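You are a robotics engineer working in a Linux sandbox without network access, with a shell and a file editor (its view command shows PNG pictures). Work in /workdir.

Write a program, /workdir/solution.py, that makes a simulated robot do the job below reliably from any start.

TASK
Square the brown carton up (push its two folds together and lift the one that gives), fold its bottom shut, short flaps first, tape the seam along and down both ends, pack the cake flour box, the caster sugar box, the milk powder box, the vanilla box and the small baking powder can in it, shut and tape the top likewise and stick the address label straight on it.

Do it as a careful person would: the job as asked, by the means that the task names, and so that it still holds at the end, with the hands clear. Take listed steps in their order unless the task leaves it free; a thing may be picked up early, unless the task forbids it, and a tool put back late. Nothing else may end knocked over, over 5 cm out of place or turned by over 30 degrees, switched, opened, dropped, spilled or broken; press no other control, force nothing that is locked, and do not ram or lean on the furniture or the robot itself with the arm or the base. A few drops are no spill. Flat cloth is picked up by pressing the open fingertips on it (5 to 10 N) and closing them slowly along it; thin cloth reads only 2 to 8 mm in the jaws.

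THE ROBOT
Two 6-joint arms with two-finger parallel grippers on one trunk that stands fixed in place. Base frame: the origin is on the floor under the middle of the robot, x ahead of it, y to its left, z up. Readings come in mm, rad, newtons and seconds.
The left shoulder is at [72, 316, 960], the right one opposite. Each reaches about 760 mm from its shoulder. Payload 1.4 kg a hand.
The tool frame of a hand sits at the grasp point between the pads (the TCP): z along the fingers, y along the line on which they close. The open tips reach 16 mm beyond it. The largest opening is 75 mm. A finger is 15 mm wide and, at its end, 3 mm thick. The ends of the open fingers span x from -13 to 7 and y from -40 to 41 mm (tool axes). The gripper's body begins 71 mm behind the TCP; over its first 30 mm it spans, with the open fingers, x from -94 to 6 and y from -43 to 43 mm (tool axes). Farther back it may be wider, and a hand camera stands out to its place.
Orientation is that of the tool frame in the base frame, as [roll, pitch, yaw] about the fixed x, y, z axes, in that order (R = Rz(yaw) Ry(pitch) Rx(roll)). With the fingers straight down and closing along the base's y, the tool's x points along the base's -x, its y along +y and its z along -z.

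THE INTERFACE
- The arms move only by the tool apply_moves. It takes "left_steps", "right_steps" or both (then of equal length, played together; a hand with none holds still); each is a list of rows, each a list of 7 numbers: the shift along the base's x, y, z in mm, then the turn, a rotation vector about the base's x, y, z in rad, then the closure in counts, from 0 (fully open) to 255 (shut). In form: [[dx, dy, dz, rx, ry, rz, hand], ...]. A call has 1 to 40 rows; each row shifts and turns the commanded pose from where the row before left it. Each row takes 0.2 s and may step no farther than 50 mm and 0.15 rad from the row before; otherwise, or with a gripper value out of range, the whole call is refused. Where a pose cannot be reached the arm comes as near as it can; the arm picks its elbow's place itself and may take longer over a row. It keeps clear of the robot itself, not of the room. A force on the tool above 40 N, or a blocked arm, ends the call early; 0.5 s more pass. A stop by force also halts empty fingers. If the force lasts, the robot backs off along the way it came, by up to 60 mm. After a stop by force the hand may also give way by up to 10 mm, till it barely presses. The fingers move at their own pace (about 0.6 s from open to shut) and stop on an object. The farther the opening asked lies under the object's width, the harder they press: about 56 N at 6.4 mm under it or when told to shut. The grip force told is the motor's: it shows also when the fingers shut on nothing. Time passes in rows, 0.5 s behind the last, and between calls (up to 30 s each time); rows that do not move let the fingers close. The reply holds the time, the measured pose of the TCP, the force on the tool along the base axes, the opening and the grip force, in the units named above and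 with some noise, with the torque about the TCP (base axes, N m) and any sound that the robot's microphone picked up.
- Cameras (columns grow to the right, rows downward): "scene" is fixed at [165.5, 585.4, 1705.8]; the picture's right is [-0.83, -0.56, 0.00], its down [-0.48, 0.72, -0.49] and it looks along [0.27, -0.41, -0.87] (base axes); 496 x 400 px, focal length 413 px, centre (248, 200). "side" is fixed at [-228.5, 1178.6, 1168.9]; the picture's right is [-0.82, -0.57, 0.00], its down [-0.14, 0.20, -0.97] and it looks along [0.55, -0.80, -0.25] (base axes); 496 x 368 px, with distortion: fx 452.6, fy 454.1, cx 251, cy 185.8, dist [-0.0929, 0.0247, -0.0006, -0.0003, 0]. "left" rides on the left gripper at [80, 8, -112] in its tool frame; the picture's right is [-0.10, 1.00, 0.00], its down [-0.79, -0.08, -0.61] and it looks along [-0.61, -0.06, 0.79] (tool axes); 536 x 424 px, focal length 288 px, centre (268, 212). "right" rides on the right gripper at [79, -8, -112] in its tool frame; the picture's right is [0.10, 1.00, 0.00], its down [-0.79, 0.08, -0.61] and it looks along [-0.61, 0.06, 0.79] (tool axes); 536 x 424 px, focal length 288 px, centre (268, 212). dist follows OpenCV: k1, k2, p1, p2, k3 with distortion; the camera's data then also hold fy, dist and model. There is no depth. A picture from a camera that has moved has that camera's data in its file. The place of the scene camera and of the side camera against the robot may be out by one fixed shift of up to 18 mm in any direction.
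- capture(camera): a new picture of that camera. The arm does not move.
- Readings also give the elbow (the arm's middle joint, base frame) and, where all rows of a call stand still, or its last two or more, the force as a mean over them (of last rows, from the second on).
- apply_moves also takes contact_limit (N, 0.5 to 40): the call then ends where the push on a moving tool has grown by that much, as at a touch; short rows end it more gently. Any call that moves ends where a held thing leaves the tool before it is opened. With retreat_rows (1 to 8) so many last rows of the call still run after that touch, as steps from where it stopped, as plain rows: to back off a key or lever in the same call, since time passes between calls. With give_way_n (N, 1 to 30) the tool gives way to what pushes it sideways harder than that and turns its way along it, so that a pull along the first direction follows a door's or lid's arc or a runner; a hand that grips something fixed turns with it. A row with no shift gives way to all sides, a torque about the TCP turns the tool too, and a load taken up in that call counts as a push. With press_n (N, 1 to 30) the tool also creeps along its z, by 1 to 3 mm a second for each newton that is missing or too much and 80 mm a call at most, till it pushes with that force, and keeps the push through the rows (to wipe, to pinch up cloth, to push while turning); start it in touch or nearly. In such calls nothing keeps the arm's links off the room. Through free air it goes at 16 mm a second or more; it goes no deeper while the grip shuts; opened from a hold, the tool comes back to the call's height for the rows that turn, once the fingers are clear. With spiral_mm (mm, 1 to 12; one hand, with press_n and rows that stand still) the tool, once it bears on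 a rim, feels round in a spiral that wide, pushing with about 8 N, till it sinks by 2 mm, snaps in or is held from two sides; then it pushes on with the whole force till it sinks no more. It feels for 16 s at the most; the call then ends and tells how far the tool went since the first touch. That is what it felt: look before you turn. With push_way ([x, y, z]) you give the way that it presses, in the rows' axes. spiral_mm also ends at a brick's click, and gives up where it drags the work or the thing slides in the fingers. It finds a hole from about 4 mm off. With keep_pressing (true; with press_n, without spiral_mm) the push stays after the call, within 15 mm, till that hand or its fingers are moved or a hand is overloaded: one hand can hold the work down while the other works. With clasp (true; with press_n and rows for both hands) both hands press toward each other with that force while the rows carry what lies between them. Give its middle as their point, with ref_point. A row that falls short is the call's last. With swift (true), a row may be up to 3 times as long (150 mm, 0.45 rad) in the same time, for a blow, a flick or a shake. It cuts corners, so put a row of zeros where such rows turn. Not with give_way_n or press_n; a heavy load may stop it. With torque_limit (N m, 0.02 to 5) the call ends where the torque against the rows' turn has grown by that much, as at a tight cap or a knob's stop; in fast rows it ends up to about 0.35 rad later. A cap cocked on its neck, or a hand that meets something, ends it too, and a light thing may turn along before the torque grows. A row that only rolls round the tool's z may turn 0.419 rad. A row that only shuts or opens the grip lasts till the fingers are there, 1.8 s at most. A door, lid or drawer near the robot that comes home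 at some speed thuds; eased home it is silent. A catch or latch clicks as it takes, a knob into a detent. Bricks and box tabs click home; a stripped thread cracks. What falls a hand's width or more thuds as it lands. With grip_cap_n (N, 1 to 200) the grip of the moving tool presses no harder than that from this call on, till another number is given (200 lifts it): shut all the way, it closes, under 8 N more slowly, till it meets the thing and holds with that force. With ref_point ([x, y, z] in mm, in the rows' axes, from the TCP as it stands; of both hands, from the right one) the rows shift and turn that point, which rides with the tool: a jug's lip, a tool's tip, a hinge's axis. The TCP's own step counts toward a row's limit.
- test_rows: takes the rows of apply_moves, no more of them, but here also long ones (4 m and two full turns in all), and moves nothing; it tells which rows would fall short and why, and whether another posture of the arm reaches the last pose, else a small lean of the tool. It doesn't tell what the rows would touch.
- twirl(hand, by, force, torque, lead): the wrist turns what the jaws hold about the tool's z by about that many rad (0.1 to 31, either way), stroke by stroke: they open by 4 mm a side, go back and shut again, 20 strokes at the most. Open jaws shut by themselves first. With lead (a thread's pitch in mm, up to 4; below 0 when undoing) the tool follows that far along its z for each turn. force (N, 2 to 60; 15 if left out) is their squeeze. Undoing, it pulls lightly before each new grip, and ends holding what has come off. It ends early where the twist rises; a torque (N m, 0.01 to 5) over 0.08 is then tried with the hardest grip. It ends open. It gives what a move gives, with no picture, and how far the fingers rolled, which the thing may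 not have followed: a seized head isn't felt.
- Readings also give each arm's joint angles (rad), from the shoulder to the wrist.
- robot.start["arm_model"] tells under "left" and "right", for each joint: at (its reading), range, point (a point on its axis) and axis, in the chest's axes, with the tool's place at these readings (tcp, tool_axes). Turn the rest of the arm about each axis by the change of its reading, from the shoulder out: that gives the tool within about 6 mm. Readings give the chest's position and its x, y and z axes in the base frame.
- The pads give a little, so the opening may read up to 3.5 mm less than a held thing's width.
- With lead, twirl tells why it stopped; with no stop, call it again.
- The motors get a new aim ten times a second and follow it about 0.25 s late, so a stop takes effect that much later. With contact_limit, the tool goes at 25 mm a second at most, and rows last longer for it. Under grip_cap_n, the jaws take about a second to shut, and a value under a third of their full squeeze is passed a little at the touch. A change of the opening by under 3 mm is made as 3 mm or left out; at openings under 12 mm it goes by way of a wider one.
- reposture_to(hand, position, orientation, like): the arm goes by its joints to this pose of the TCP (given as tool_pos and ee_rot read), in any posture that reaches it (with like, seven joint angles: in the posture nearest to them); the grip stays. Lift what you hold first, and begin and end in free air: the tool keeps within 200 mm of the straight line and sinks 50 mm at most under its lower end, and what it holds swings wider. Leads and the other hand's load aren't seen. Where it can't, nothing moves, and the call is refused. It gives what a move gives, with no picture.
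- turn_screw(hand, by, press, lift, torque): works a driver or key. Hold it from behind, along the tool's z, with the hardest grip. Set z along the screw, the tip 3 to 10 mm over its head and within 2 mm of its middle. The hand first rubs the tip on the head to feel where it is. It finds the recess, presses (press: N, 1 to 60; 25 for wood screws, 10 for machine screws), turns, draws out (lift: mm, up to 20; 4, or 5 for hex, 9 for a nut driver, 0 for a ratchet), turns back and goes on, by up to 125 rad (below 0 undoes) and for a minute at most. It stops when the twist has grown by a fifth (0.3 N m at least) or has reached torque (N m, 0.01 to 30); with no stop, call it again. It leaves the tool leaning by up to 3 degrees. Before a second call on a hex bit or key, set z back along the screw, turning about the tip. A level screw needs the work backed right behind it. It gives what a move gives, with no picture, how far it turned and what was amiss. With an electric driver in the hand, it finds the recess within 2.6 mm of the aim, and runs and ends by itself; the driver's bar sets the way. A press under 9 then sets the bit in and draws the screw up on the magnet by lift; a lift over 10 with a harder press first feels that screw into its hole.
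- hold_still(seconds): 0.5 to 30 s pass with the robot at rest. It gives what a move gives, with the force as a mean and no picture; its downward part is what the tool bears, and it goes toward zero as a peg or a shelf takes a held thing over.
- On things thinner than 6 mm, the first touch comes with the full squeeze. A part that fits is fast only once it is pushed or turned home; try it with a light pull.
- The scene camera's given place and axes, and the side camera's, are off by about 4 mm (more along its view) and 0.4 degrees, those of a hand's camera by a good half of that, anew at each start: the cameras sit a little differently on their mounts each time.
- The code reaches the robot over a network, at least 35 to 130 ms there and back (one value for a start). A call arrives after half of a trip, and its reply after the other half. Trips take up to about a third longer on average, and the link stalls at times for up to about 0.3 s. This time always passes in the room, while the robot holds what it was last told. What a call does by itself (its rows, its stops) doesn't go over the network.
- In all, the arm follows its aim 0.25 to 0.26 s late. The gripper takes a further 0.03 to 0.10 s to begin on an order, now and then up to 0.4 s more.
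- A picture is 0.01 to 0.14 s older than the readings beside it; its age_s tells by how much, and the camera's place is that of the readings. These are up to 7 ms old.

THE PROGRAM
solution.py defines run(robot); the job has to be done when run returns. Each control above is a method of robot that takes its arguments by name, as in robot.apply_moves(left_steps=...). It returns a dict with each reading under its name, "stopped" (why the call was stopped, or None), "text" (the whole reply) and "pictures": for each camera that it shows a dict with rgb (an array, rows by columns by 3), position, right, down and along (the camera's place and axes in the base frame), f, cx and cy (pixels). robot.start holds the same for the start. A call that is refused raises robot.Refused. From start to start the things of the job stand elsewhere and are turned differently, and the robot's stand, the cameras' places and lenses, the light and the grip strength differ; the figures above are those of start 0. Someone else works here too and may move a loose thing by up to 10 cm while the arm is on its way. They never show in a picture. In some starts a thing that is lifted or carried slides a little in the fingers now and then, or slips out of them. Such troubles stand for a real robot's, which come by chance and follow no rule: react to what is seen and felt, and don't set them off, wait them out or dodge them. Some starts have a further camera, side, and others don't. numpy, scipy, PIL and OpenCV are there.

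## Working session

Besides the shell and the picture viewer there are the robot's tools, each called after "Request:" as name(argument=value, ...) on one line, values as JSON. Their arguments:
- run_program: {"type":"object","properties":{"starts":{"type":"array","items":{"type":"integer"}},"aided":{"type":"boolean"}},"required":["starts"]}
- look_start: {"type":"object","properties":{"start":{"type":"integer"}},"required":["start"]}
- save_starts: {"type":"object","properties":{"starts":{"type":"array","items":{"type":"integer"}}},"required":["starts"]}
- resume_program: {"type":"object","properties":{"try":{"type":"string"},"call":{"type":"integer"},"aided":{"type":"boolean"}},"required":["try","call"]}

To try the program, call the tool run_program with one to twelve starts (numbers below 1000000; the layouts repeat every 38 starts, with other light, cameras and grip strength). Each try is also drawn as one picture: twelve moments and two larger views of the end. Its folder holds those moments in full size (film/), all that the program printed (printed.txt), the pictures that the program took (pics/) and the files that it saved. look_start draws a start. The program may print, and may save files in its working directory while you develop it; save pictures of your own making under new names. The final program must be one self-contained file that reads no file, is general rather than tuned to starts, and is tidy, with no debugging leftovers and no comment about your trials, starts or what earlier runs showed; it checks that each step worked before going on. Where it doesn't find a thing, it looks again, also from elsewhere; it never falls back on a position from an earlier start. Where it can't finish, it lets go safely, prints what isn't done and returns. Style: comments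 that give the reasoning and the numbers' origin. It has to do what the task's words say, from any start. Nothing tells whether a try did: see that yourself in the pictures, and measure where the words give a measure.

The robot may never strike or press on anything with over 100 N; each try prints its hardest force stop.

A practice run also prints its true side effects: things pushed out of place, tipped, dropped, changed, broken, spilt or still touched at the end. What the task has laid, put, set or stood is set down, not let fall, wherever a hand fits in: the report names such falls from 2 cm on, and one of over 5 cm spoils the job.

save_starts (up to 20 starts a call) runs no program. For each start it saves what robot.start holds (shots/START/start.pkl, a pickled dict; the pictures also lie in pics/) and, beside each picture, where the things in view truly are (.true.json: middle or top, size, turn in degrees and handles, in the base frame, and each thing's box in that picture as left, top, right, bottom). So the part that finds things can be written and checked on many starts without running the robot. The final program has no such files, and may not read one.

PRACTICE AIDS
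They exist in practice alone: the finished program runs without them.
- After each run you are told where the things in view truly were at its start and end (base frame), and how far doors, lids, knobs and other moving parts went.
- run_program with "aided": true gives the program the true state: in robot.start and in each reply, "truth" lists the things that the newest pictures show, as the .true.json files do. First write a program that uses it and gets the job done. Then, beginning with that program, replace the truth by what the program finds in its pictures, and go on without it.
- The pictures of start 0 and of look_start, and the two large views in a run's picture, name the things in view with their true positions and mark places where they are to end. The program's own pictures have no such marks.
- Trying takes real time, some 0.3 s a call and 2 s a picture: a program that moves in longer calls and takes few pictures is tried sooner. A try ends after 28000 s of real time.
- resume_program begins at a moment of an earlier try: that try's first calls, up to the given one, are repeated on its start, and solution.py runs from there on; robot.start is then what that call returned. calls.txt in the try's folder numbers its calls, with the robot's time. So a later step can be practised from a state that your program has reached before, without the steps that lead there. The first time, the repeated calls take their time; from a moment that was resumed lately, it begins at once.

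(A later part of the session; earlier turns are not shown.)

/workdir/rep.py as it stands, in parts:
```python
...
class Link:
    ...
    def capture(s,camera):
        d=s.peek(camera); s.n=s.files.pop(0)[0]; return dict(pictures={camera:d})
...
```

```bash
cd /workdir && cat > peek.py <<'E'
import numpy as np
def run(robot):
    s=robot.start
    for h in ('left','right'): print(h,s[h+'_tool_pos'],s[h+'_contact_force'],s[h+'_grip_width'])
    for c in ('scene','side','left','right'):
        try: r=robot.capture(camera=c)
        except Exception: continue
        if c=='scene':
            for t in r.get('truth',[]):
                if 'wall' in t['name'] or t['name']=='brown carton': print(t['name'],t.get('centre'),t.get('now'),t.get('yaw'),t.get('tilt'))
E
cp peek.py solution.py; cat rep.py
```

```text
# replay of a self-contained run from its saved pictures: the arms go where aimed, pictures come as recorded
import sys,os,glob,json,pickle,importlib.util,time
import numpy as np
np.set_printoptions(precision=1,suppress=True,linewidth=170)
import dev, sol
from dev import brief, bare, where, MER
from sol import *
dev.MOVES=open("/dev/null","w")
class End(Exception): pass
TRIAL=[]
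stays0=sol.stays
def _stays(*a):
    # try the computed verdict in a child; if the recorded pictures then don't follow, take the other one
    v=stays0(*a)
    if TRIAL: os.write(TRIAL[0],b'k'); TRIAL.clear()
    r,w=os.pipe(); sys.stdout.flush()
    if os.fork()==0: os.close(r); TRIAL[:]=w,3; return v
    os.close(w)
    if os.read(r,1): os._exit(0)
    print('   (flipped verdict at %d to %s)'%(J.link.n,not v)); return not v
sol.stays=_stays
class Link:
    def __init__(s,run):
        s.dir=glob.glob(f'/workdir/runs/{run}*')[0]; n=s.dir.split('start')[-1]
        s.start=pickle.load(open(f'/workdir/shots/{n}/start.pkl','rb')); s.truth={}; s.last={}; s.n=0; s.clock=0
        s.files=sorted((int(os.path.basename(f).split('_')[0]),f) for f in glob.glob(s.dir+'/pics/*.png')); s.files=[f for f in s.files if f[0]]
        s.mount={}
        for h in SIDE:
            a=Arm(h,s.start); v=View(s.start['pictures'][h]); p,R=a.read_pose; s.mount[h]=R.T@(v.p-p),R.T@v.R
    def hold_still(s,seconds): pass
    def peek(s,hand):
        if not s.files: raise End('no more pictures')
        n,f=s.files[0]
        if hand not in os.path.basename(f) and TRIAL: os._exit(3)
        if hand not in os.path.basename(f): raise End('diverged at %s, wanted %s'%(f,hand))
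        d=json.load(open(f[:-3]+'json')); d['rgb']=cv2.imread(f)[...,::-1]; return d
    def capture(s,camera):
        d=s.peek(camera); s.n=s.files.pop(0)[0]; return dict(pictures={camera:d})
class Rep(Job):
    def send(s,rows,**k):
        for h in rows:
            a=s.arm[h]; a.grip=rows[h][-1][2]; a.command=rows[h][-1][:2]; a.q=a.reading_for(a.aim); a.read_pose=pose_at(h,a.q); a.width=75*(1-a.grip/255)
            if a.held is not None and len(a.held)>4 and a.grip==SHUT: a.width=40 if h==LEFT else 22*(TAPE_GUN not in s.things)
        s.heard='rip'
    def settle(s,*a,**k): pass
    def restate(s,a): a.astray=False
    def look(s,h):
        v=View(s.link.peek(h)); a=s.arm[h]; m=s.link.mount[h]; R=v.R@m[1].T; a.read_pose=v.p-R@m[0],R; a.q=joints_for(h,*a.read_pose)[0]
        e=np.linalg.norm(a.pose()[0]-a.aim[0])
        if e>25 and s.things: print('   (pose off %.0f at %d)'%(e,s.link.files[0][0]))
        if TRIAL:
            if e>90: os._exit(3)
            TRIAL[1]-=1
            if TRIAL[1]<0: os.write(TRIAL[0],b'k'); TRIAL.clear()
        return Job.look(s,h)
PHYS=('fingers missed','not on the folds','slipped','did not give','did not go down','ran off','caught the feeder')
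FORCE={}
def _require(good,t):
    f=sys._getframe(1).f_code.co_name
    if any(w in str(t) for w in PHYS):
        for (lo,hi),w in list(FORCE.items()):
            if w in t and lo<=J.link.n<=hi: del FORCE[lo,hi]; raise Trouble(t)
    elif not good: raise Trouble(t)
sol.require=_require; sol.has_gun=lambda a:True; sol.has_good=lambda j,n:not any(lo<=j.link.n<=hi and 'missed it' in w for (lo,hi),w in LOST.items())
LOST={}
def forced(name):
    f0=getattr(sol,name)
    def f(job,*a):
        r=f0(job,*a)
        for (lo,hi),w in list(FORCE.items()):
            if w==name and lo<=job.link.n<=hi: del FORCE[lo,hi]; raise Trouble('forced '+name)
        return r
    setattr(sol,name,f)
forced('tape_up_wall')
def replay(run,force={},upto=99):
    global J
    FORCE.update(force); LOST.update(force); out='/workdir/runs/rep_start'+run.split('start')[-1]; os.makedirs(out,exist_ok=True); os.chdir(out); dev.MOVES=open('moves.txt','w')
    sys.stdout=open('log.txt','w',buffering=1); J=job=Rep(Link(run))
    try:
        for k,(name,step) in enumerate(STEPS[:upto]):
            dev.VIEWS.clear(); step(job); print('==',name,job.link.n)
            if k==0: dev.record('survey',job); print({n:brief(t) for n,t in job.things.items()})
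    except (End,Trouble) as e: print('END',repr(e))
    else: print('END')
    if TRIAL: os.write(TRIAL[0],b'k')
def calibrated(run):
    """job after look_round, and a function giving any recorded view"""
    global J
    J=job=Rep(Link(run)); files=list(job.link.files); look_round(job)
    def view(n,width=0):
        job.link.files=[f for f in files if f[0]>=n]; h=LEFT if 'left' in os.path.basename(job.link.files[0][1]) else RIGHT
        o=job.arm[OTHER[h]]; o.aim=PARKED[OTHER[h]]; job.arm[h].width=width; th,job.things=job.things,{}
        v=job.look(h); job.things=th; v.tool=job.arm[h].pose(); return v
    return job,view
if __name__=='__main__': replay(sys.argv[1],*map(eval,sys.argv[2:]))
```

Request:
resume_program(try="097_start270", call=67, aided=true)

```text
start 270: the program ran to its end; ended at 135 s after 4 calls; force stops 0; side effects: kit carton is still touched; kit carton right is still touched; kit carton back is still touched; kit carton left is still touched; picture: runs/098_start270/film.png
truly, at the start (base frame, mm): brown carton middle [515.0, 36.0, 742.0], turned -120.0 degrees; cake flour box middle [607.0, 319.0, 764.0], turned -90.0 degrees; brown carton inside top [477.0, 58.0, 818.0], turned -120.0 degrees; caster sugar box middle [522.0, 318.0, 761.0], turned -90.0 degrees; milk powder box middle [444.0, 363.0, 759.0], turned -90.0 degrees; vanilla box middle [376.0, 357.0, 758.0], turned -90.0 degrees; small baking powder can middle [412.0, 259.0, 764.0], turned -90.0 degrees; address label middle [410.0, -506.0, 823.0], turned -90.0 degrees; label feeder middle [436.0, -506.0, 785.0], turned -90.0 degrees; red tape gun middle [499.0, -359.0, 777.0], turned 0.0 degrees; tape board middle [495.0, -435.0, 744.0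], turned -90.0 degrees; brown carton right wall middle [422.0, -124.0, 744.0], turned to 2.0 degrees (shut 90.0, open 0.0); brown carton right top flap middle [496.0, -167.0, 744.0], turned to -0.0 degrees (shut 90.0, open 0.0); white goods tray middle [497.0, 318.0, 746.0], turned -90.0 degrees; brown carton right bottom flap middle [349.0, -82.0, 744.0], turned to -0.0 degrees (shut 90.0, open 0.0); brown carton back wall middle [440.0, -94.0, 751.0], turned to 178.0 degrees (shut 90.0, open 0.0)
truly, at the end (base frame, mm): brown carton middle [524.0, 35.0, 742.0], turned -113.0 degrees; cake flour box middle [607.0, 319.0, 764.0], turned -90.0 degrees; caster sugar box middle [522.0, 318.0, 761.0], turned -90.0 degrees; milk powder box middle [444.0, 363.0, 759.0], turned -90.0 degrees; vanilla box middle [376.0, 357.0, 758.0], turned -90.0 degrees; small baking powder can middle [412.0, 259.0, 764.0], turned -90.0 degrees; address label middle [410.0, -506.0, 823.0], turned -90.0 degrees; brown carton left wall middle [548.0, 91.0, 801.0], turned to 46.9 degrees (shut 90.0, open 0.0); brown carton right wall middle [461.0, -115.0, 797.0], turned to 46.9 degrees (shut 90.0, open 0.0); brown carton left bottom flap middle [469.0, 124.0, 801.0], turned to 0.0 degrees (shut 90.0, open 0.0); brown carton right bottom flap middle [383.0, -82.0, 797.0], turned to -0.0 degrees (shut 90.0, open 0.0); brown carton left top flap middle [626.0, 58.0, 801.0], turned to 0.0 degrees (shut 90.0, open 0.0); brown carton back wall middle [485.0, -59.0, 855.0], turned to 133.1 degrees (shut 90.0, open 0.0); brown carton right top flap middle [540.0, -147.0, 797.0], turned to -0.0 degrees (shut 90.0, open 0.0); brown carton back bottom flap middle [403.0, -25.0, 855.0], turned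 to 0.0 degrees (shut 90.0, open 0.0); brown carton front bottom flap middle [442.0, 70.0, 742.0], turned to -0.0 degrees (shut 90.0, open 0.0)
truly, parts that move: brown carton right wall turns from 90 (shut) to 0 (open) degrees: 2 at the start, 2 to 46.9 on the way, 46.9 at the end; brown carton right top flap turns from 90 (shut) to 0 (open) degrees: -0 at the start, -0 to -0 on the way, -0 at the end; brown carton right bottom flap turns from 90 (shut) to 0 (open) degrees: -0 at the start, -0 to -0 on the way, -0 at the end; brown carton back wall turns from 90 (shut) to 0 (open) degrees: 178 at the start, 133.1 to 178 on the way, 133.1 at the end; brown carton back top flap turns from 90 (shut) to 0 (open) degrees: 0 at the start, 0 to 0 on the way, 0 at the end; brown carton left bottom flap turns from 90 (shut) to 0 (open) degrees: 0 at the start, 0 to 0 on the way, 0 at the end; brown carton back bottom flap turns from 90 (shut) to 0 (open) degrees: 0 at the start, 0 to 0 on the way, 0 at the end; brown carton front bottom flap turns from 90 (shut) to 0 (open) degrees: 0 at the start, 0 to 0 on the way, -0 at the end
left [561.3, 149.1, 763.1] [5.9, 11.3, -2.7] 0.0
right [413.6, -166.4, 854.2] [-5.1, -9.4, 4.6] 7.8
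brown carton left wall [548.0, 90.0, 797.0] 42.7 None None
brown carton right wall [458.0, -114.0, 793.0] 42.7 None None
brown carton back wall [480.0, -63.0, 847.0] 137.3 None None
```

Request:
resume_program(try="097_start270", call=69, aided=true)

```text
start 270: the program ran to its end; ended at 138 s after 4 calls; force stops 0; side effects: kit carton is still touched; kit carton right is still touched; kit carton back is still touched; kit carton left is still touched; picture: runs/099_start270/film.png
truly, at the start (base frame, mm): brown carton middle [515.0, 36.0, 742.0], turned -120.0 degrees; cake flour box middle [607.0, 319.0, 764.0], turned -90.0 degrees; brown carton inside top [477.0, 58.0, 818.0], turned -120.0 degrees; caster sugar box middle [522.0, 318.0, 761.0], turned -90.0 degrees; milk powder box middle [444.0, 363.0, 759.0], turned -90.0 degrees; vanilla box middle [376.0, 357.0, 758.0], turned -90.0 degrees; small baking powder can middle [412.0, 259.0, 764.0], turned -90.0 degrees; address label middle [410.0, -506.0, 823.0], turned -90.0 degrees; label feeder middle [436.0, -506.0, 785.0], turned -90.0 degrees; red tape gun middle [499.0, -359.0, 777.0], turned 0.0 degrees; tape board middle [495.0, -435.0, 744.0], turned -90.0 degrees; brown carton right wall middle [422.0, -124.0, 744.0], turned to 2.0 degrees (shut 90.0, open 0.0); brown carton right top flap middle [496.0, -167.0, 744.0], turned to -0.0 degrees (shut 90.0, open 0.0); white goods tray middle [497.0, 318.0, 746.0], turned -90.0 degrees; brown carton right bottom flap middle [349.0, -82.0, 744.0], turned to -0.0 degrees (shut 90.0, open 0.0); brown carton back wall middle [440.0, -94.0, 751.0], turned to 178.0 degrees (shut 90.0, open 0.0)
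truly, at the end (base frame, mm): brown carton middle [529.0, 40.0, 747.0], turned -112.0 degrees; cake flour box middle [607.0, 319.0, 764.0], turned -90.0 degrees; brown carton inside top [489.0, 60.0, 823.0], turned -112.0 degrees; caster sugar box middle [522.0, 318.0, 761.0], turned -90.0 degrees; milk powder box middle [444.0, 363.0, 759.0], turned -90.0 degrees; vanilla box middle [376.0, 357.0, 758.0], turned -90.0 degrees; small baking powder can middle [412.0, 259.0, 764.0], turned -90.0 degrees; address label middle [410.0, -506.0, 823.0], turned -90.0 degrees; brown carton left wall middle [550.0, 90.0, 794.0], turned to 38.0 degrees (shut 90.0, open 0.0); brown carton right wall middle [465.0, -116.0, 801.0], turned to 38.0 degrees (shut 90.0, open 0.0); brown carton left bottom flap middle [471.0, 122.0, 794.0], turned to 0.0 degrees (shut 90.0, open 0.0); brown carton right bottom flap middle [387.0, -83.0, 801.0], turned to -0.0 degrees (shut 90.0, open 0.0); brown carton left top flap middle [628.0, 58.0, 794.0], turned to 0.0 degrees (shut 90.0, open 0.0); brown carton back wall middle [486.0, -65.0, 848.0], turned to 142.0 degrees (shut 90.0, open 0.0); brown carton right top flap middle [544.0, -148.0, 801.0], turned to -0.0 degrees (shut 90.0, open 0.0); brown carton back bottom flap middle [404.0, -32.0, 848.0], turned to 0.0 degrees (shut 90.0, open 0.0)
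truly, parts that move: brown carton right wall turns from 90 (shut) to 0 (open) degrees: 2 at the start, 2 to 41.3 on the way, 38 at the end; brown carton right top flap turns from 90 (shut) to 0 (open) degrees: -0 at the start, -0 to -0 on the way, -0 at the end; brown carton right bottom flap turns from 90 (shut) to 0 (open) degrees: -0 at the start, -0 to -0 on the way, -0 at the end; brown carton back wall turns from 90 (shut) to 0 (open) degrees: 178 at the start, 138.7 to 178 on the way, 142 at the end; brown carton left wall turns from 90 (shut) to 0 (open) degrees: 41.3 at the start, 38 to 41.3 on the way, 38 at the end; brown carton left bottom flap turns from 90 (shut) to 0 (open) degrees: 0 at the start, 0 to 0 on the way, 0 at the end; brown carton left top flap turns from 90 (shut) to 0 (open) degrees: 0 at the start, 0 to 0 on the way, 0 at the end; brown carton back bottom flap turns from 90 (shut) to 0 (open) degrees: 0 at the start, 0 to 0 on the way, 0 at the end
left [565.0, 157.0, 762.4] [1.3, 1.5, -0.5] 0.0
right [423.6, -173.3, 862.8] [0.7, 0.2, -3.3] 7.8
brown carton [529.0, 40.0, 747.0] None -112.0 2
brown carton left wall [550.0, 90.0, 794.0] 38.0 None None
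brown carton right wall [465.0, -116.0, 801.0] 38.0 None None
brown carton back wall [486.0, -65.0, 848.0] 142.0 None None
```

```bash
cd /workdir && cat src/b_robot.py src/b_room.py
```

```text
# ----------------------------------------------------------------------------------------------
# Moving the soft arms to true poses.
# ----------------------------------------------------------------------------------------------
# A joint comes to rest this far behind its command, and farther for each N m that it bears; and it
# sags by so much whichever way it came (rad, fitted to some 400 free moves).
FRICTION_LAG, LAG_BY_LOAD = np.radians([[0.39, 0.52, 0.31, 0.74, 0.65, 0.74], [0, 0.07, 0.13, 0.33, 0.6, 0.5]])
JOINT_SAG = np.radians([0, 0.13, 0.2, 0.1, 0, 0])
# Motor torque for each radian of lag (N m), from the lag under known loads.
STIFFNESS = vec(80, 80, 80, 10, 10, 10)
# Give of the gears between a motor and its link (rad for each N m), from bundle-adjusted pictures.
GEAR_GIVE = np.radians([0.04, 0.04, 0.04, 0.35, 0.8, 0.5])
OPEN, SHUT = 0, 255


def jaws(width):
    """The closure in counts for an opening in mm."""
    return int(round(255 * (1 - np.clip(width, 0, 75) / 75)))


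class Arm:
    """What is known of one arm: how its true joints differ from the read ones, and its command."""

    def __init__(self, hand, reading):
        self.hand = hand
        self.offset = np.zeros(6)    # true minus read joint angles, found from pictures
        self.give = GEAR_GIVE.copy()
        self.mount = np.zeros(6)     # error of the camera's stated place (mm) and turn (rad), tool axes
        self.bias = np.zeros(6)      # lag that friction and load don't explain, learnt at the place of work
        self.way = np.zeros(6)       # the direction in which each joint moved last
        self.load = (0.0, np.zeros(3))    # weight (N) in the hand and its centre in tool axes
        self.held = None             # its shape, as balls in tool axes
        self.push = np.zeros(3)      # force (N) that it is to exert
        self.touch = vec(-3, 0, 16)  # the point, in tool axes, with which it does so
        self.grip = jaws(reading[hand + "_grip_width"])
        self.read(reading)
        self.command = self.read_pose
        self.astray = False          # whether the robot has changed the command to one that it does not tell
        self.aim = self.pose()

    def read(self, reading):
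        h = self.hand
        self.read_pose = (vec(*reading[h + "_tool_pos"]), Rotation.from_euler("xyz", reading[h + "_ee_rot"]).as_matrix())
        self.q = joints_for(h, *self.read_pose)[0]
        self.force = vec(*reading.get(h + "_mean force", reading[h + "_contact_force"]))
        self.width = reading[h + "_grip_width"]

    def load_torque(self, q):
        return torques(self.hand, q, -self.load[0] * Z, self.load[1]) - torques(self.hand, q, self.push, self.touch)

    def true_minus_read(self, q):
        return self.offset + self.give * (own_weight(self.hand, q) + self.load_torque(q))

    def pose(self):
        """The true pose of the tool."""
        return pose_at(self.hand, self.q + self.true_minus_read(self.q))

    def point(self, in_tool):
        p, R = self.pose()
        return p + R @ in_tool

    def reading_for(self, pose):
        """The joint readings at which the tool truly has this pose."""
        q = joints_for(self.hand, *pose)[0]
        return q - self.true_minus_read(q)

    def room(self, pose):
        return joints_for(self.hand, *pose[:2], self.offset)[1]

    def balls(self, q=None):
        return arm_balls(self.hand, joints_for(self.hand, *self.aim)[0] if q is None else q, self.width, self.held)

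    def command_for(self, q):
        """The pose to command for these joint readings."""
        load = self.load_torque(q)
        friction = FRICTION_LAG + LAG_BY_LOAD * np.abs(own_weight(self.hand, q) + load)
        q = q + self.bias + self.way * friction - JOINT_SAG - load / STIFFNESS
        return pose_at(self.hand, np.clip(q, *(JOINT_RANGE + [0.01, -0.01]).T))


def row(a, b):
    """The row that leads from one command (point, axes, closure) to the next."""
    return [*map(float, b[0] - a[0]), *map(float, rotvec(b[1] @ a[1].T)), int(round(b[2]))]


def between(a, b, t):
    return a[0] + (b[0] - a[0]) * t, turned(rotvec(b[1] @ a[1].T) * t) @ a[1]


def distance(a, b):
    return max(np.linalg.norm(a[0] - b[0]), 250 * np.linalg.norm(rotvec(a[1] @ b[1].T)))


def spaced(way, count=None):
    """Evenly spaced postures along a way through joint space, some 30 mm apart unless a count is given."""
    gone = np.r_[0, np.cumsum(np.linalg.norm(np.diff(way, axis=0) * JOINT_LEVER, axis=1) + 1e-6)]
    at = np.linspace(0, gone[-1], 1 + (count or int(gone[-1] / 30) + 1))[1:]
    return np.column_stack([np.interp(at, gone, joint) for joint in np.transpose(way)])


class Robot:
    """Both arms, moved along true poses."""

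    def __init__(self, link):
        self.link = link
        self.arm = {hand: Arm(hand, link.start) for hand in SIDE}
        self.reading = link.start
        self.room = Room()
        self.heard = ""

    def call(self, control, **arguments):
        try:
            self.reading = control(**arguments)
        except self.link.Refused as refusal:
            for arm in self.arm.values():
                arm.aim = arm.pose()
            raise Trouble(f"the robot refused a move ({refusal})") from None
        for arm in self.arm.values():
            arm.read(self.reading)
        self.heard += "".join(re.findall("heard:.*", self.reading["text"]))

    def send(self, commands, **options):
        """Play up to 40 commands, each a row, for one hand or both."""
        rows = {hand + "_steps": list(map(row, [self.arm[hand].command, *steps], steps)) for hand, steps in commands.items()}
        self.call(self.link.apply_moves, **rows, **options)
        stopped, short = self.reading["stopped"], re.search(r"out of reach.*?row (\d+)", self.reading["text"])
        for hand, steps in commands.items():
            arm = self.arm[hand]
            if short:
                # The command then ends somewhere within the row that fell short.
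                last = int(short[1])
                arm.command, arm.aim, arm.astray = between(*[arm.command, *steps][last - 1:last + 1], 0.5), arm.pose(), True
            else:
                arm.command = steps[-1][:2]
            arm.grip = steps[-1][2]
        for arm in self.arm.values() if stopped else ():
            # The robot has then set both commands to the poses that it measured.
            arm.command, arm.aim, arm.push, arm.astray = arm.read_pose, arm.pose(), 0 * Z, True
        require(not stopped and not short, stopped or "a move fell short")

    def restate(self, arm):
        """Rows only add to the command; to know it again, give it outright, for the place where the hand is."""
        p, R = arm.command_for(arm.reading_for(arm.aim))
        self.call(self.link.reposture_to, hand=arm.hand, position=p.tolist(),
                  orientation=Rotation.from_matrix(R).as_euler("xyz").tolist(),
                  like=list(self.reading[arm.hand + "_joint angles"]))
        arm.command, arm.astray = (p, R), False

    def follow(self, paths, speed=150.0, wait=0, **options):
        """Lead the hands through their lists of waypoints (of equal length) in straight lines.

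        A waypoint is a pose, to which the force that the hand is to exert and then its closure may
        be added. speed is in mm/s, a radian of turn counting as 250 mm. wait rows stand still at the end.
        """
        points = {hand: [] for hand in paths}
        last = {hand: (*self.arm[hand].aim, self.arm[hand].push, self.arm[hand].grip) for hand in paths}
        for step in zip(*paths.values()):
            far = max(distance(point, last[hand]) for hand, point in zip(paths, step))
            count = max(1, int(np.ceil(far / min(0.2 * speed, 32.0) - 0.1)))
            for hand, point in zip(paths, step):
                a, b = last[hand], (*point, *last[hand][len(point):])
                points[hand] += [(*between(a, b, t), a[2] + (b[2] - a[2]) * t, a[3] + (b[3] - a[3]) * t)
                                 for t in np.arange(1, count + 1) / count]
                last[hand] = b
        for hand in paths:
            for point in points[hand]:
                if self.arm[hand].room(point[:2]) < -0.03:
                    raise Trouble(f"the {hand} arm cannot reach {np.round(point[0])}")
        commands = {}
        for hand in paths:
            arm = self.arm[hand]
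            turning_point = arm.reading_for(arm.aim)
            commands[hand] = []
            for p, R, push, grip in points[hand] + points[hand][-1:] * wait:
                arm.aim, arm.push = (p, R), push
                q = arm.reading_for(arm.aim)
                # The allowance for friction swings over as a joint turns back, within 0.4 degrees.
                arm.way = np.clip(arm.way + (q - turning_point) / 0.0035, -1, 1)
                turning_point = q
                commands[hand].append((*arm.command_for(q), grip))
        self.play(commands, **options)

    def play(self, commands, **options):
        """Send commanded poses (and closures), splitting steps over the limits of 50 mm and 0.15 rad."""
        steps = {hand: [self.arm[hand].command] for hand in commands}
        for ends in zip(*commands.values()):
            starts = [steps[hand][-1] for hand in commands]
            parts = int(max(max(np.linalg.norm(b[0] - a[0]) / 49, np.linalg.norm(rotvec(b[1] @ a[1].T)) / 0.148)
                            for a, b in zip(starts, ends))) + 1
            for hand, a, b in zip(commands, starts, ends):
                steps[hand] += [(*between(a, b, (k + 1) / parts), (*b, self.arm[hand].grip)[2]) for k in range(parts)]
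        for first in range(1, max(map(len, steps.values())), 40):
            self.send({hand: steps[hand][first:first + 40] for hand in steps}, **options)

    def lead(self, hand, *waypoints, **options):
        self.follow({hand: waypoints}, **options)

    def lead_both(self, *stages, **options):
        """Each stage holds a waypoint for either hand."""
        self.follow({hand: [stage[hand] for stage in stages] for hand in SIDE}, **options)

    def shift(self, hand, by, **options):
        self.lead(hand, shifted(self.arm[hand].aim, by), **options)

    def swing(self, goals, **options):
        """Turn all joints evenly to the goals, which keeps them within their ranges."""
        ways = {hand: np.linspace(*(joints_for(hand, *end)[0] for end in (self.arm[hand].aim, goal)), 7)[1:]
                for hand, goal in goals.items()}
        self.follow({hand: [pose_at(hand, q) for q in way] for hand, way in ways.items()}, **options)

    def travel(self, goals, speed=220.0, **options):
        """Take hands to their goals by free ways: together if they stay apart, else one after the other."""
        goals = {hand: goal for hand, goal in goals.items() if distance(goal, self.arm[hand].aim) > 0.5}
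        for hand in goals:
            self.arm[hand].bias = np.zeros(6)
        if len(goals) == 2:
            ways = {hand: self.room.route(self.arm[hand], goal, None) for hand, goal in goals.items()}
            count = max(len(spaced(way)) for way in ways.values())
            ways = {hand: spaced(way, count) for hand, way in ways.items()}
            apart = [apartness(self.arm[LEFT].balls(a), self.arm[RIGHT].balls(b)) for a, b in zip(ways[LEFT], ways[RIGHT])]
            if min(apart) >= min(35, apart[0] - 2, apart[-1] - 2):
                return self.follow({hand: [pose_at(hand, q) for q in way] for hand, way in ways.items()}, speed, **options)
        # The hand whose goal lies farther from the other hand goes first.
        for hand in sorted(goals, key=lambda h: -apartness(self.arm[h].balls(joints_for(h, *goals[h][:2])[0]),
                                                           self.arm[OTHER[h]].balls())):
            way = spaced(self.room.route(self.arm[hand], goals[hand], self.arm[OTHER[hand]].balls()))
            self.follow({hand: [pose_at(hand, q) for q in way]}, speed, **options)

    def settle(self, *hands, within=1.5, tries=3):
        """In free air: nudge the joints that friction has left off their aim."""
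        for _ in range(tries):
            commands = {}
            for hand in hands:
                arm = self.arm[hand]
                p, R = arm.pose()
                if max(np.linalg.norm(p - arm.aim[0]), 120 * np.linalg.norm(rotvec(R @ arm.aim[1].T))) < within:
                    continue
                q = arm.reading_for(arm.aim)
                error = q - arm.q
                off = np.abs(error) > np.radians([0.1, 0.12, 0.12, 0.25, 0.25, 0.4])
                onward = off & (error * arm.way > 0)
                arm.bias = np.clip(arm.bias + np.where(onward, 0.9 * error, 0.4 * error * off), -0.04, 0.04)
                arm.way = np.where(off & ~onward, 0.8 * np.sign(error), arm.way)
                commands[hand] = [arm.command_for(q)] * 2
            if not commands:
                return
            self.play(commands)

    def catch_up(self, hands, axes, within=3.0):
        """Under load the hands trail their aims: aim beyond by what is still missing along these axes."""
        arms = [self.arm[hand] for hand in hands]
        goals = [arm.aim[0] + arm.aim[1] @ arm.touch for arm in arms]
        for _ in range(2):
            missing = np.array([(goal - arm.point(arm.touch)) * axes for goal, arm in zip(goals, arms)])
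            if np.linalg.norm(missing, axis=1).max() > within:
                self.follow({arm.hand: [shifted(arm.aim, by)] for arm, by in zip(arms, np.clip(0.8 * missing, -12, 12))},
                            speed=30, wait=2)

    def relax(self):
        """Both hands at once stop pushing and stay where they are; one alone would let the other lunge."""
        self.lead_both({hand: (*arm.pose(), 0 * Z) for hand, arm in self.arm.items()}, speed=40, wait=1)

    def grip(self, closures, wait=2, **options):
        for hand, closure in closures.items():
            self.arm[hand].grip = closure
        self.play({hand: [self.arm[hand].command] * wait for hand in closures}, **options)

    def pause(self, seconds):
        self.link.hold_still(seconds=seconds)

    def look(self, hand):
        """A picture from a hand's camera, placed by the arm's true pose."""
        arm = self.arm[hand]
        view = View(self.link.capture(camera=hand)["pictures"][hand])
        p, R = arm.read_pose
        view.hand, view.q, view.torque = hand, arm.q, own_weight(hand, arm.q) + arm.load_torque(arm.q)
        view.on_tool = R.T @ (view.p - p), R.T @ view.R
        place(view, arm)
        other = self.arm[OTHER[hand]]
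        view.free = clear_of_fingers(view.rgb.shape[:2], arm.width) & clear_of(view, other.balls() + [0, 0, 0, 14])
        if arm.held is not None:
            view.free &= clear_of(view, carried(arm.held, *arm.pose()))
        return view


def place(view, arm, play=0.0):
    """Set a hand picture's pose from its joint readings; play is an extra turn of each joint."""
    p, R = pose_at(view.hand, view.q + arm.offset + arm.give * view.torque + play)
    view.p = p + R @ (view.on_tool[0] + arm.mount[:3])
    view.R = R @ turned(arm.mount[3:]) @ view.on_tool[1]
    # How far the camera may yet be shifted and turned: by the joints' play, and by 1 mm and 0.1 degrees more.
    by_play = camera_slopes(view)[0] * PLAY_SPREAD
    view.doubt = by_play @ by_play.T + np.diag(np.repeat([1, np.radians(0.1)], 3) ** 2)


def clear_of_fingers(shape, width):
    """Where a hand's picture is not hidden by its own gripper (outlines read off such pictures)."""
    hidden = np.zeros(shape, np.uint8)
    inward = 2.0 * (75 - width) / 2
    for side in (-1, 1):
        outline = [(76 - inward, 156), (58 - inward, 172), (58 - 1.3 * inward, 300), (250 - 2.2 * inward, 300)]
        cv2.fillConvexPoly(hidden, np.int32([(268 + side * u, v) for u, v in outline]), 1)
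    return hidden == 0


def clear_of(view, balls):
    hidden = np.zeros(view.free.shape, np.uint8)
    for pixel, depth, radius in zip(view.project(balls[:, :3]), (balls[:, :3] - view.p) @ view.R[:, 2], balls[:, 3]):
        if depth > radius + 20:
            cv2.circle(hidden, np.int32(pixel).tolist(), int(1.15 * view.f * radius / depth), 1, -1)
    return hidden == 0
# ----------------------------------------------------------------------------------------------
# Keeping clear: the things are boxes, and an arm is a cloud of points and balls.
# ----------------------------------------------------------------------------------------------
TABLE = 740.0


class Box:
    def __init__(self, p, R, size):
        self.p, self.R, self.size = np.asarray(p, float), R, np.asarray(size, float)

    def corners(self):
        return self.p + (np.array(list(product((-0.5, 0.5), repeat=3))) * self.size) @ self.R.T


def gaps(balls, boxes):
    """The least distance from balls (x, y, z, radius) to each box; below zero they are inside."""
    axes = np.array([box.R for box in boxes])
    local = balls[:, :3] @ axes - np.einsum("bi,bij->bj", np.array([box.p for box in boxes]), axes)[:, None]
    over = np.abs(local) - np.array([box.size for box in boxes])[:, None] / 2
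    return (np.linalg.norm(np.maximum(over, 0), axis=2) + np.minimum(over.max(2), 0) - balls[:, 3]).min(1)


def apartness(a, b):
    return (cdist(a[:, :3], b[:, :3]) - a[:, 3:] - b[:, 3]).min()


def carried(balls, p, R):
    return np.column_stack([p + balls[:, :3] @ R.T, balls[:, 3]])


def rod(a, b, radius, count):
    return np.column_stack([np.linspace(a, b, count), np.full(count, radius)])


# The gripper in tool axes, as stated and as measured in the scene camera's pictures: a finger is a
# wedge from its 20 x 3 mm end to its 110 x 25 mm root; behind come rail, motor and camera.
FINGER = np.vstack([rod((x0, y0, 16), (x1, y1, -58), 0, 8) for y0, y1 in ((0, 0), (3, 25))
                    for x0, x1 in zip(np.linspace(-13, 7, 5), np.linspace(-107, 7, 5))])
HAND_BODY = np.vstack([rod((x, -33, -75), (x, 33, -75), 12, 5) for x in np.linspace(-88, -6, 5)]
                      + [rod((-44, 0, -110), (-44, 0, -170), 30, 3), rod((-83, 0, -98), (-83, 0, -98), 18, 1),
                         rod((0, 0, -122), (55, 0, -122), 8, 4), rod((82, -8, -123), (82, 8, -123), 21, 2)])


def arm_balls(hand, q, width, held=None):
    """The arm from the elbow on, with what it holds (balls in tool axes)."""
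    p, R, points, axes = chain(hand, q)
    finger, normal = FINGER + [0, width / 2, 0, 0], -SIDE[hand] * axes[4]
    on_tool = [finger, finger * [1, -1, 1, 1], HAND_BODY] + ([] if held is None else [held])
    knuckle = points[3] - 40 * normal
    return np.vstack([carried(np.vstack(on_tool), p, R), rod(points[4] - 70 * normal, points[4] - 40 * normal, 32, 2),
                      rod(knuckle - 14 * axes[3], knuckle + 14 * axes[3], 35, 2), rod(points[2], points[3], 30, 8)])


class Room:
    """The things round the arms, each a list of boxes under its name."""

    def __init__(self):
        # The robot's beam is taken 8 mm larger all round, as the robot keeps its arms that far from it.
        square = np.eye(3)
        self.things = {"table": [Box((700, 0, TABLE - 50), square, (1060, 1800, 100))],
                       "robot": [Box((34, 0, 830), square, (284, 856, 82)), Box((0, 0, 1300), square, (70, 70, 900))]}

    def boxes(self, but=()):
        return [box for name, boxes in self.things.items() if name not in but for box in boxes]

    def clearance(self, balls, others=None, but=()):
        least = gaps(balls, self.boxes(but)).min()
        if others is not None:
            least = min(least, apartness(balls, others))
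        return least

    def route(self, arm, goal, others):
        """Postures that take an arm to a goal, with as wide a margin as can be had."""
        for margin, leeway in ((24, 2), (12, 5), (5, 10)):
            way = self.way_with(margin, leeway, arm, goal, others)
            if way:
                return way
        raise Trouble(f"the {arm.hand} arm finds no free way to {np.round(goal[0])}")

    def way_with(self, margin, leeway, arm, goal, others):
        """Near an end that has less than the margin, what it has less the leeway will do.

        The shortest way over a net of postures is tried, and where it fails that link is struck out.
        """
        hand, width = arm.hand, max(arm.width, 75 * (1 - arm.grip / 255))

        def free(q):
            return self.clearance(arm_balls(hand, q, width, arm.held), others)

        ends = [joints_for(hand, *pose[:2])[0] for pose in (arm.aim, goal)]
        allowed = [(pose, free(q)) for pose, q in zip((arm.aim, goal), ends)]

        def fine(q):
            here = pose_at(hand, q)
            return free(q) >= min(margin, *(have - leeway + 0.2 * np.linalg.norm(here[0] - pose[0]) for pose, have in allowed))

        def steps(a, b):
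            count = int(np.abs((b - a) * JOINT_LEVER).sum() / 22) + 1
            return [a + (b - a) * (k + 1) / count for k in range(count)]

        dice, nodes, verdicts = np.random.default_rng(0), list(ends), {}
        for spread in (0, 0.12, 0.25, 0.4, 0.5):
            if spread:
                near = [joints_for(hand, p + far * way, R)[0]
                        for p, R in (arm.aim[:2], goal[:2]) for far in (250 * spread, 500 * spread)
                        for way in (Z, -R[:, 2], unit(Z - R[:, 2]), SIDE[hand] * Y, unit(SIDE[hand] * Y - R[:, 2]), -X, X)]
                near += [ends[0] + dice.uniform(-0.1, 1.1) * (ends[1] - ends[0]) + dice.normal(0, spread, 6) for _ in range(50)]
                nodes += [q for q in np.clip(near, *(JOINT_RANGE + [0.06, -0.06]).T)
                          if joints_for(hand, *pose_at(hand, q))[1] > 0.03 and fine(q)]
            lengths = cdist(np.array(nodes) * JOINT_LEVER, np.array(nodes) * JOINT_LEVER) + 40
            for _ in range(120):
                for (i, j), good in verdicts.items():
                    lengths[i, j] *= good
                before = dijkstra(lengths, indices=0, return_predecessors=True)[1]
                if before[1] < 0:
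                    break
                way = [1]
                while way[0] != 0:
                    way.insert(0, before[way[0]])
                for i, j in zip(way, way[1:]):
                    if (i, j) not in verdicts:
                        between_them = steps(nodes[i], nodes[j])
                        verdicts[i, j] = verdicts[j, i] = all(map(fine, between_them[1::2] + between_them[::2]))
                    if not verdicts[i, j]:
                        break
                else:
                    return [nodes[i] for i in way]
        return None
```

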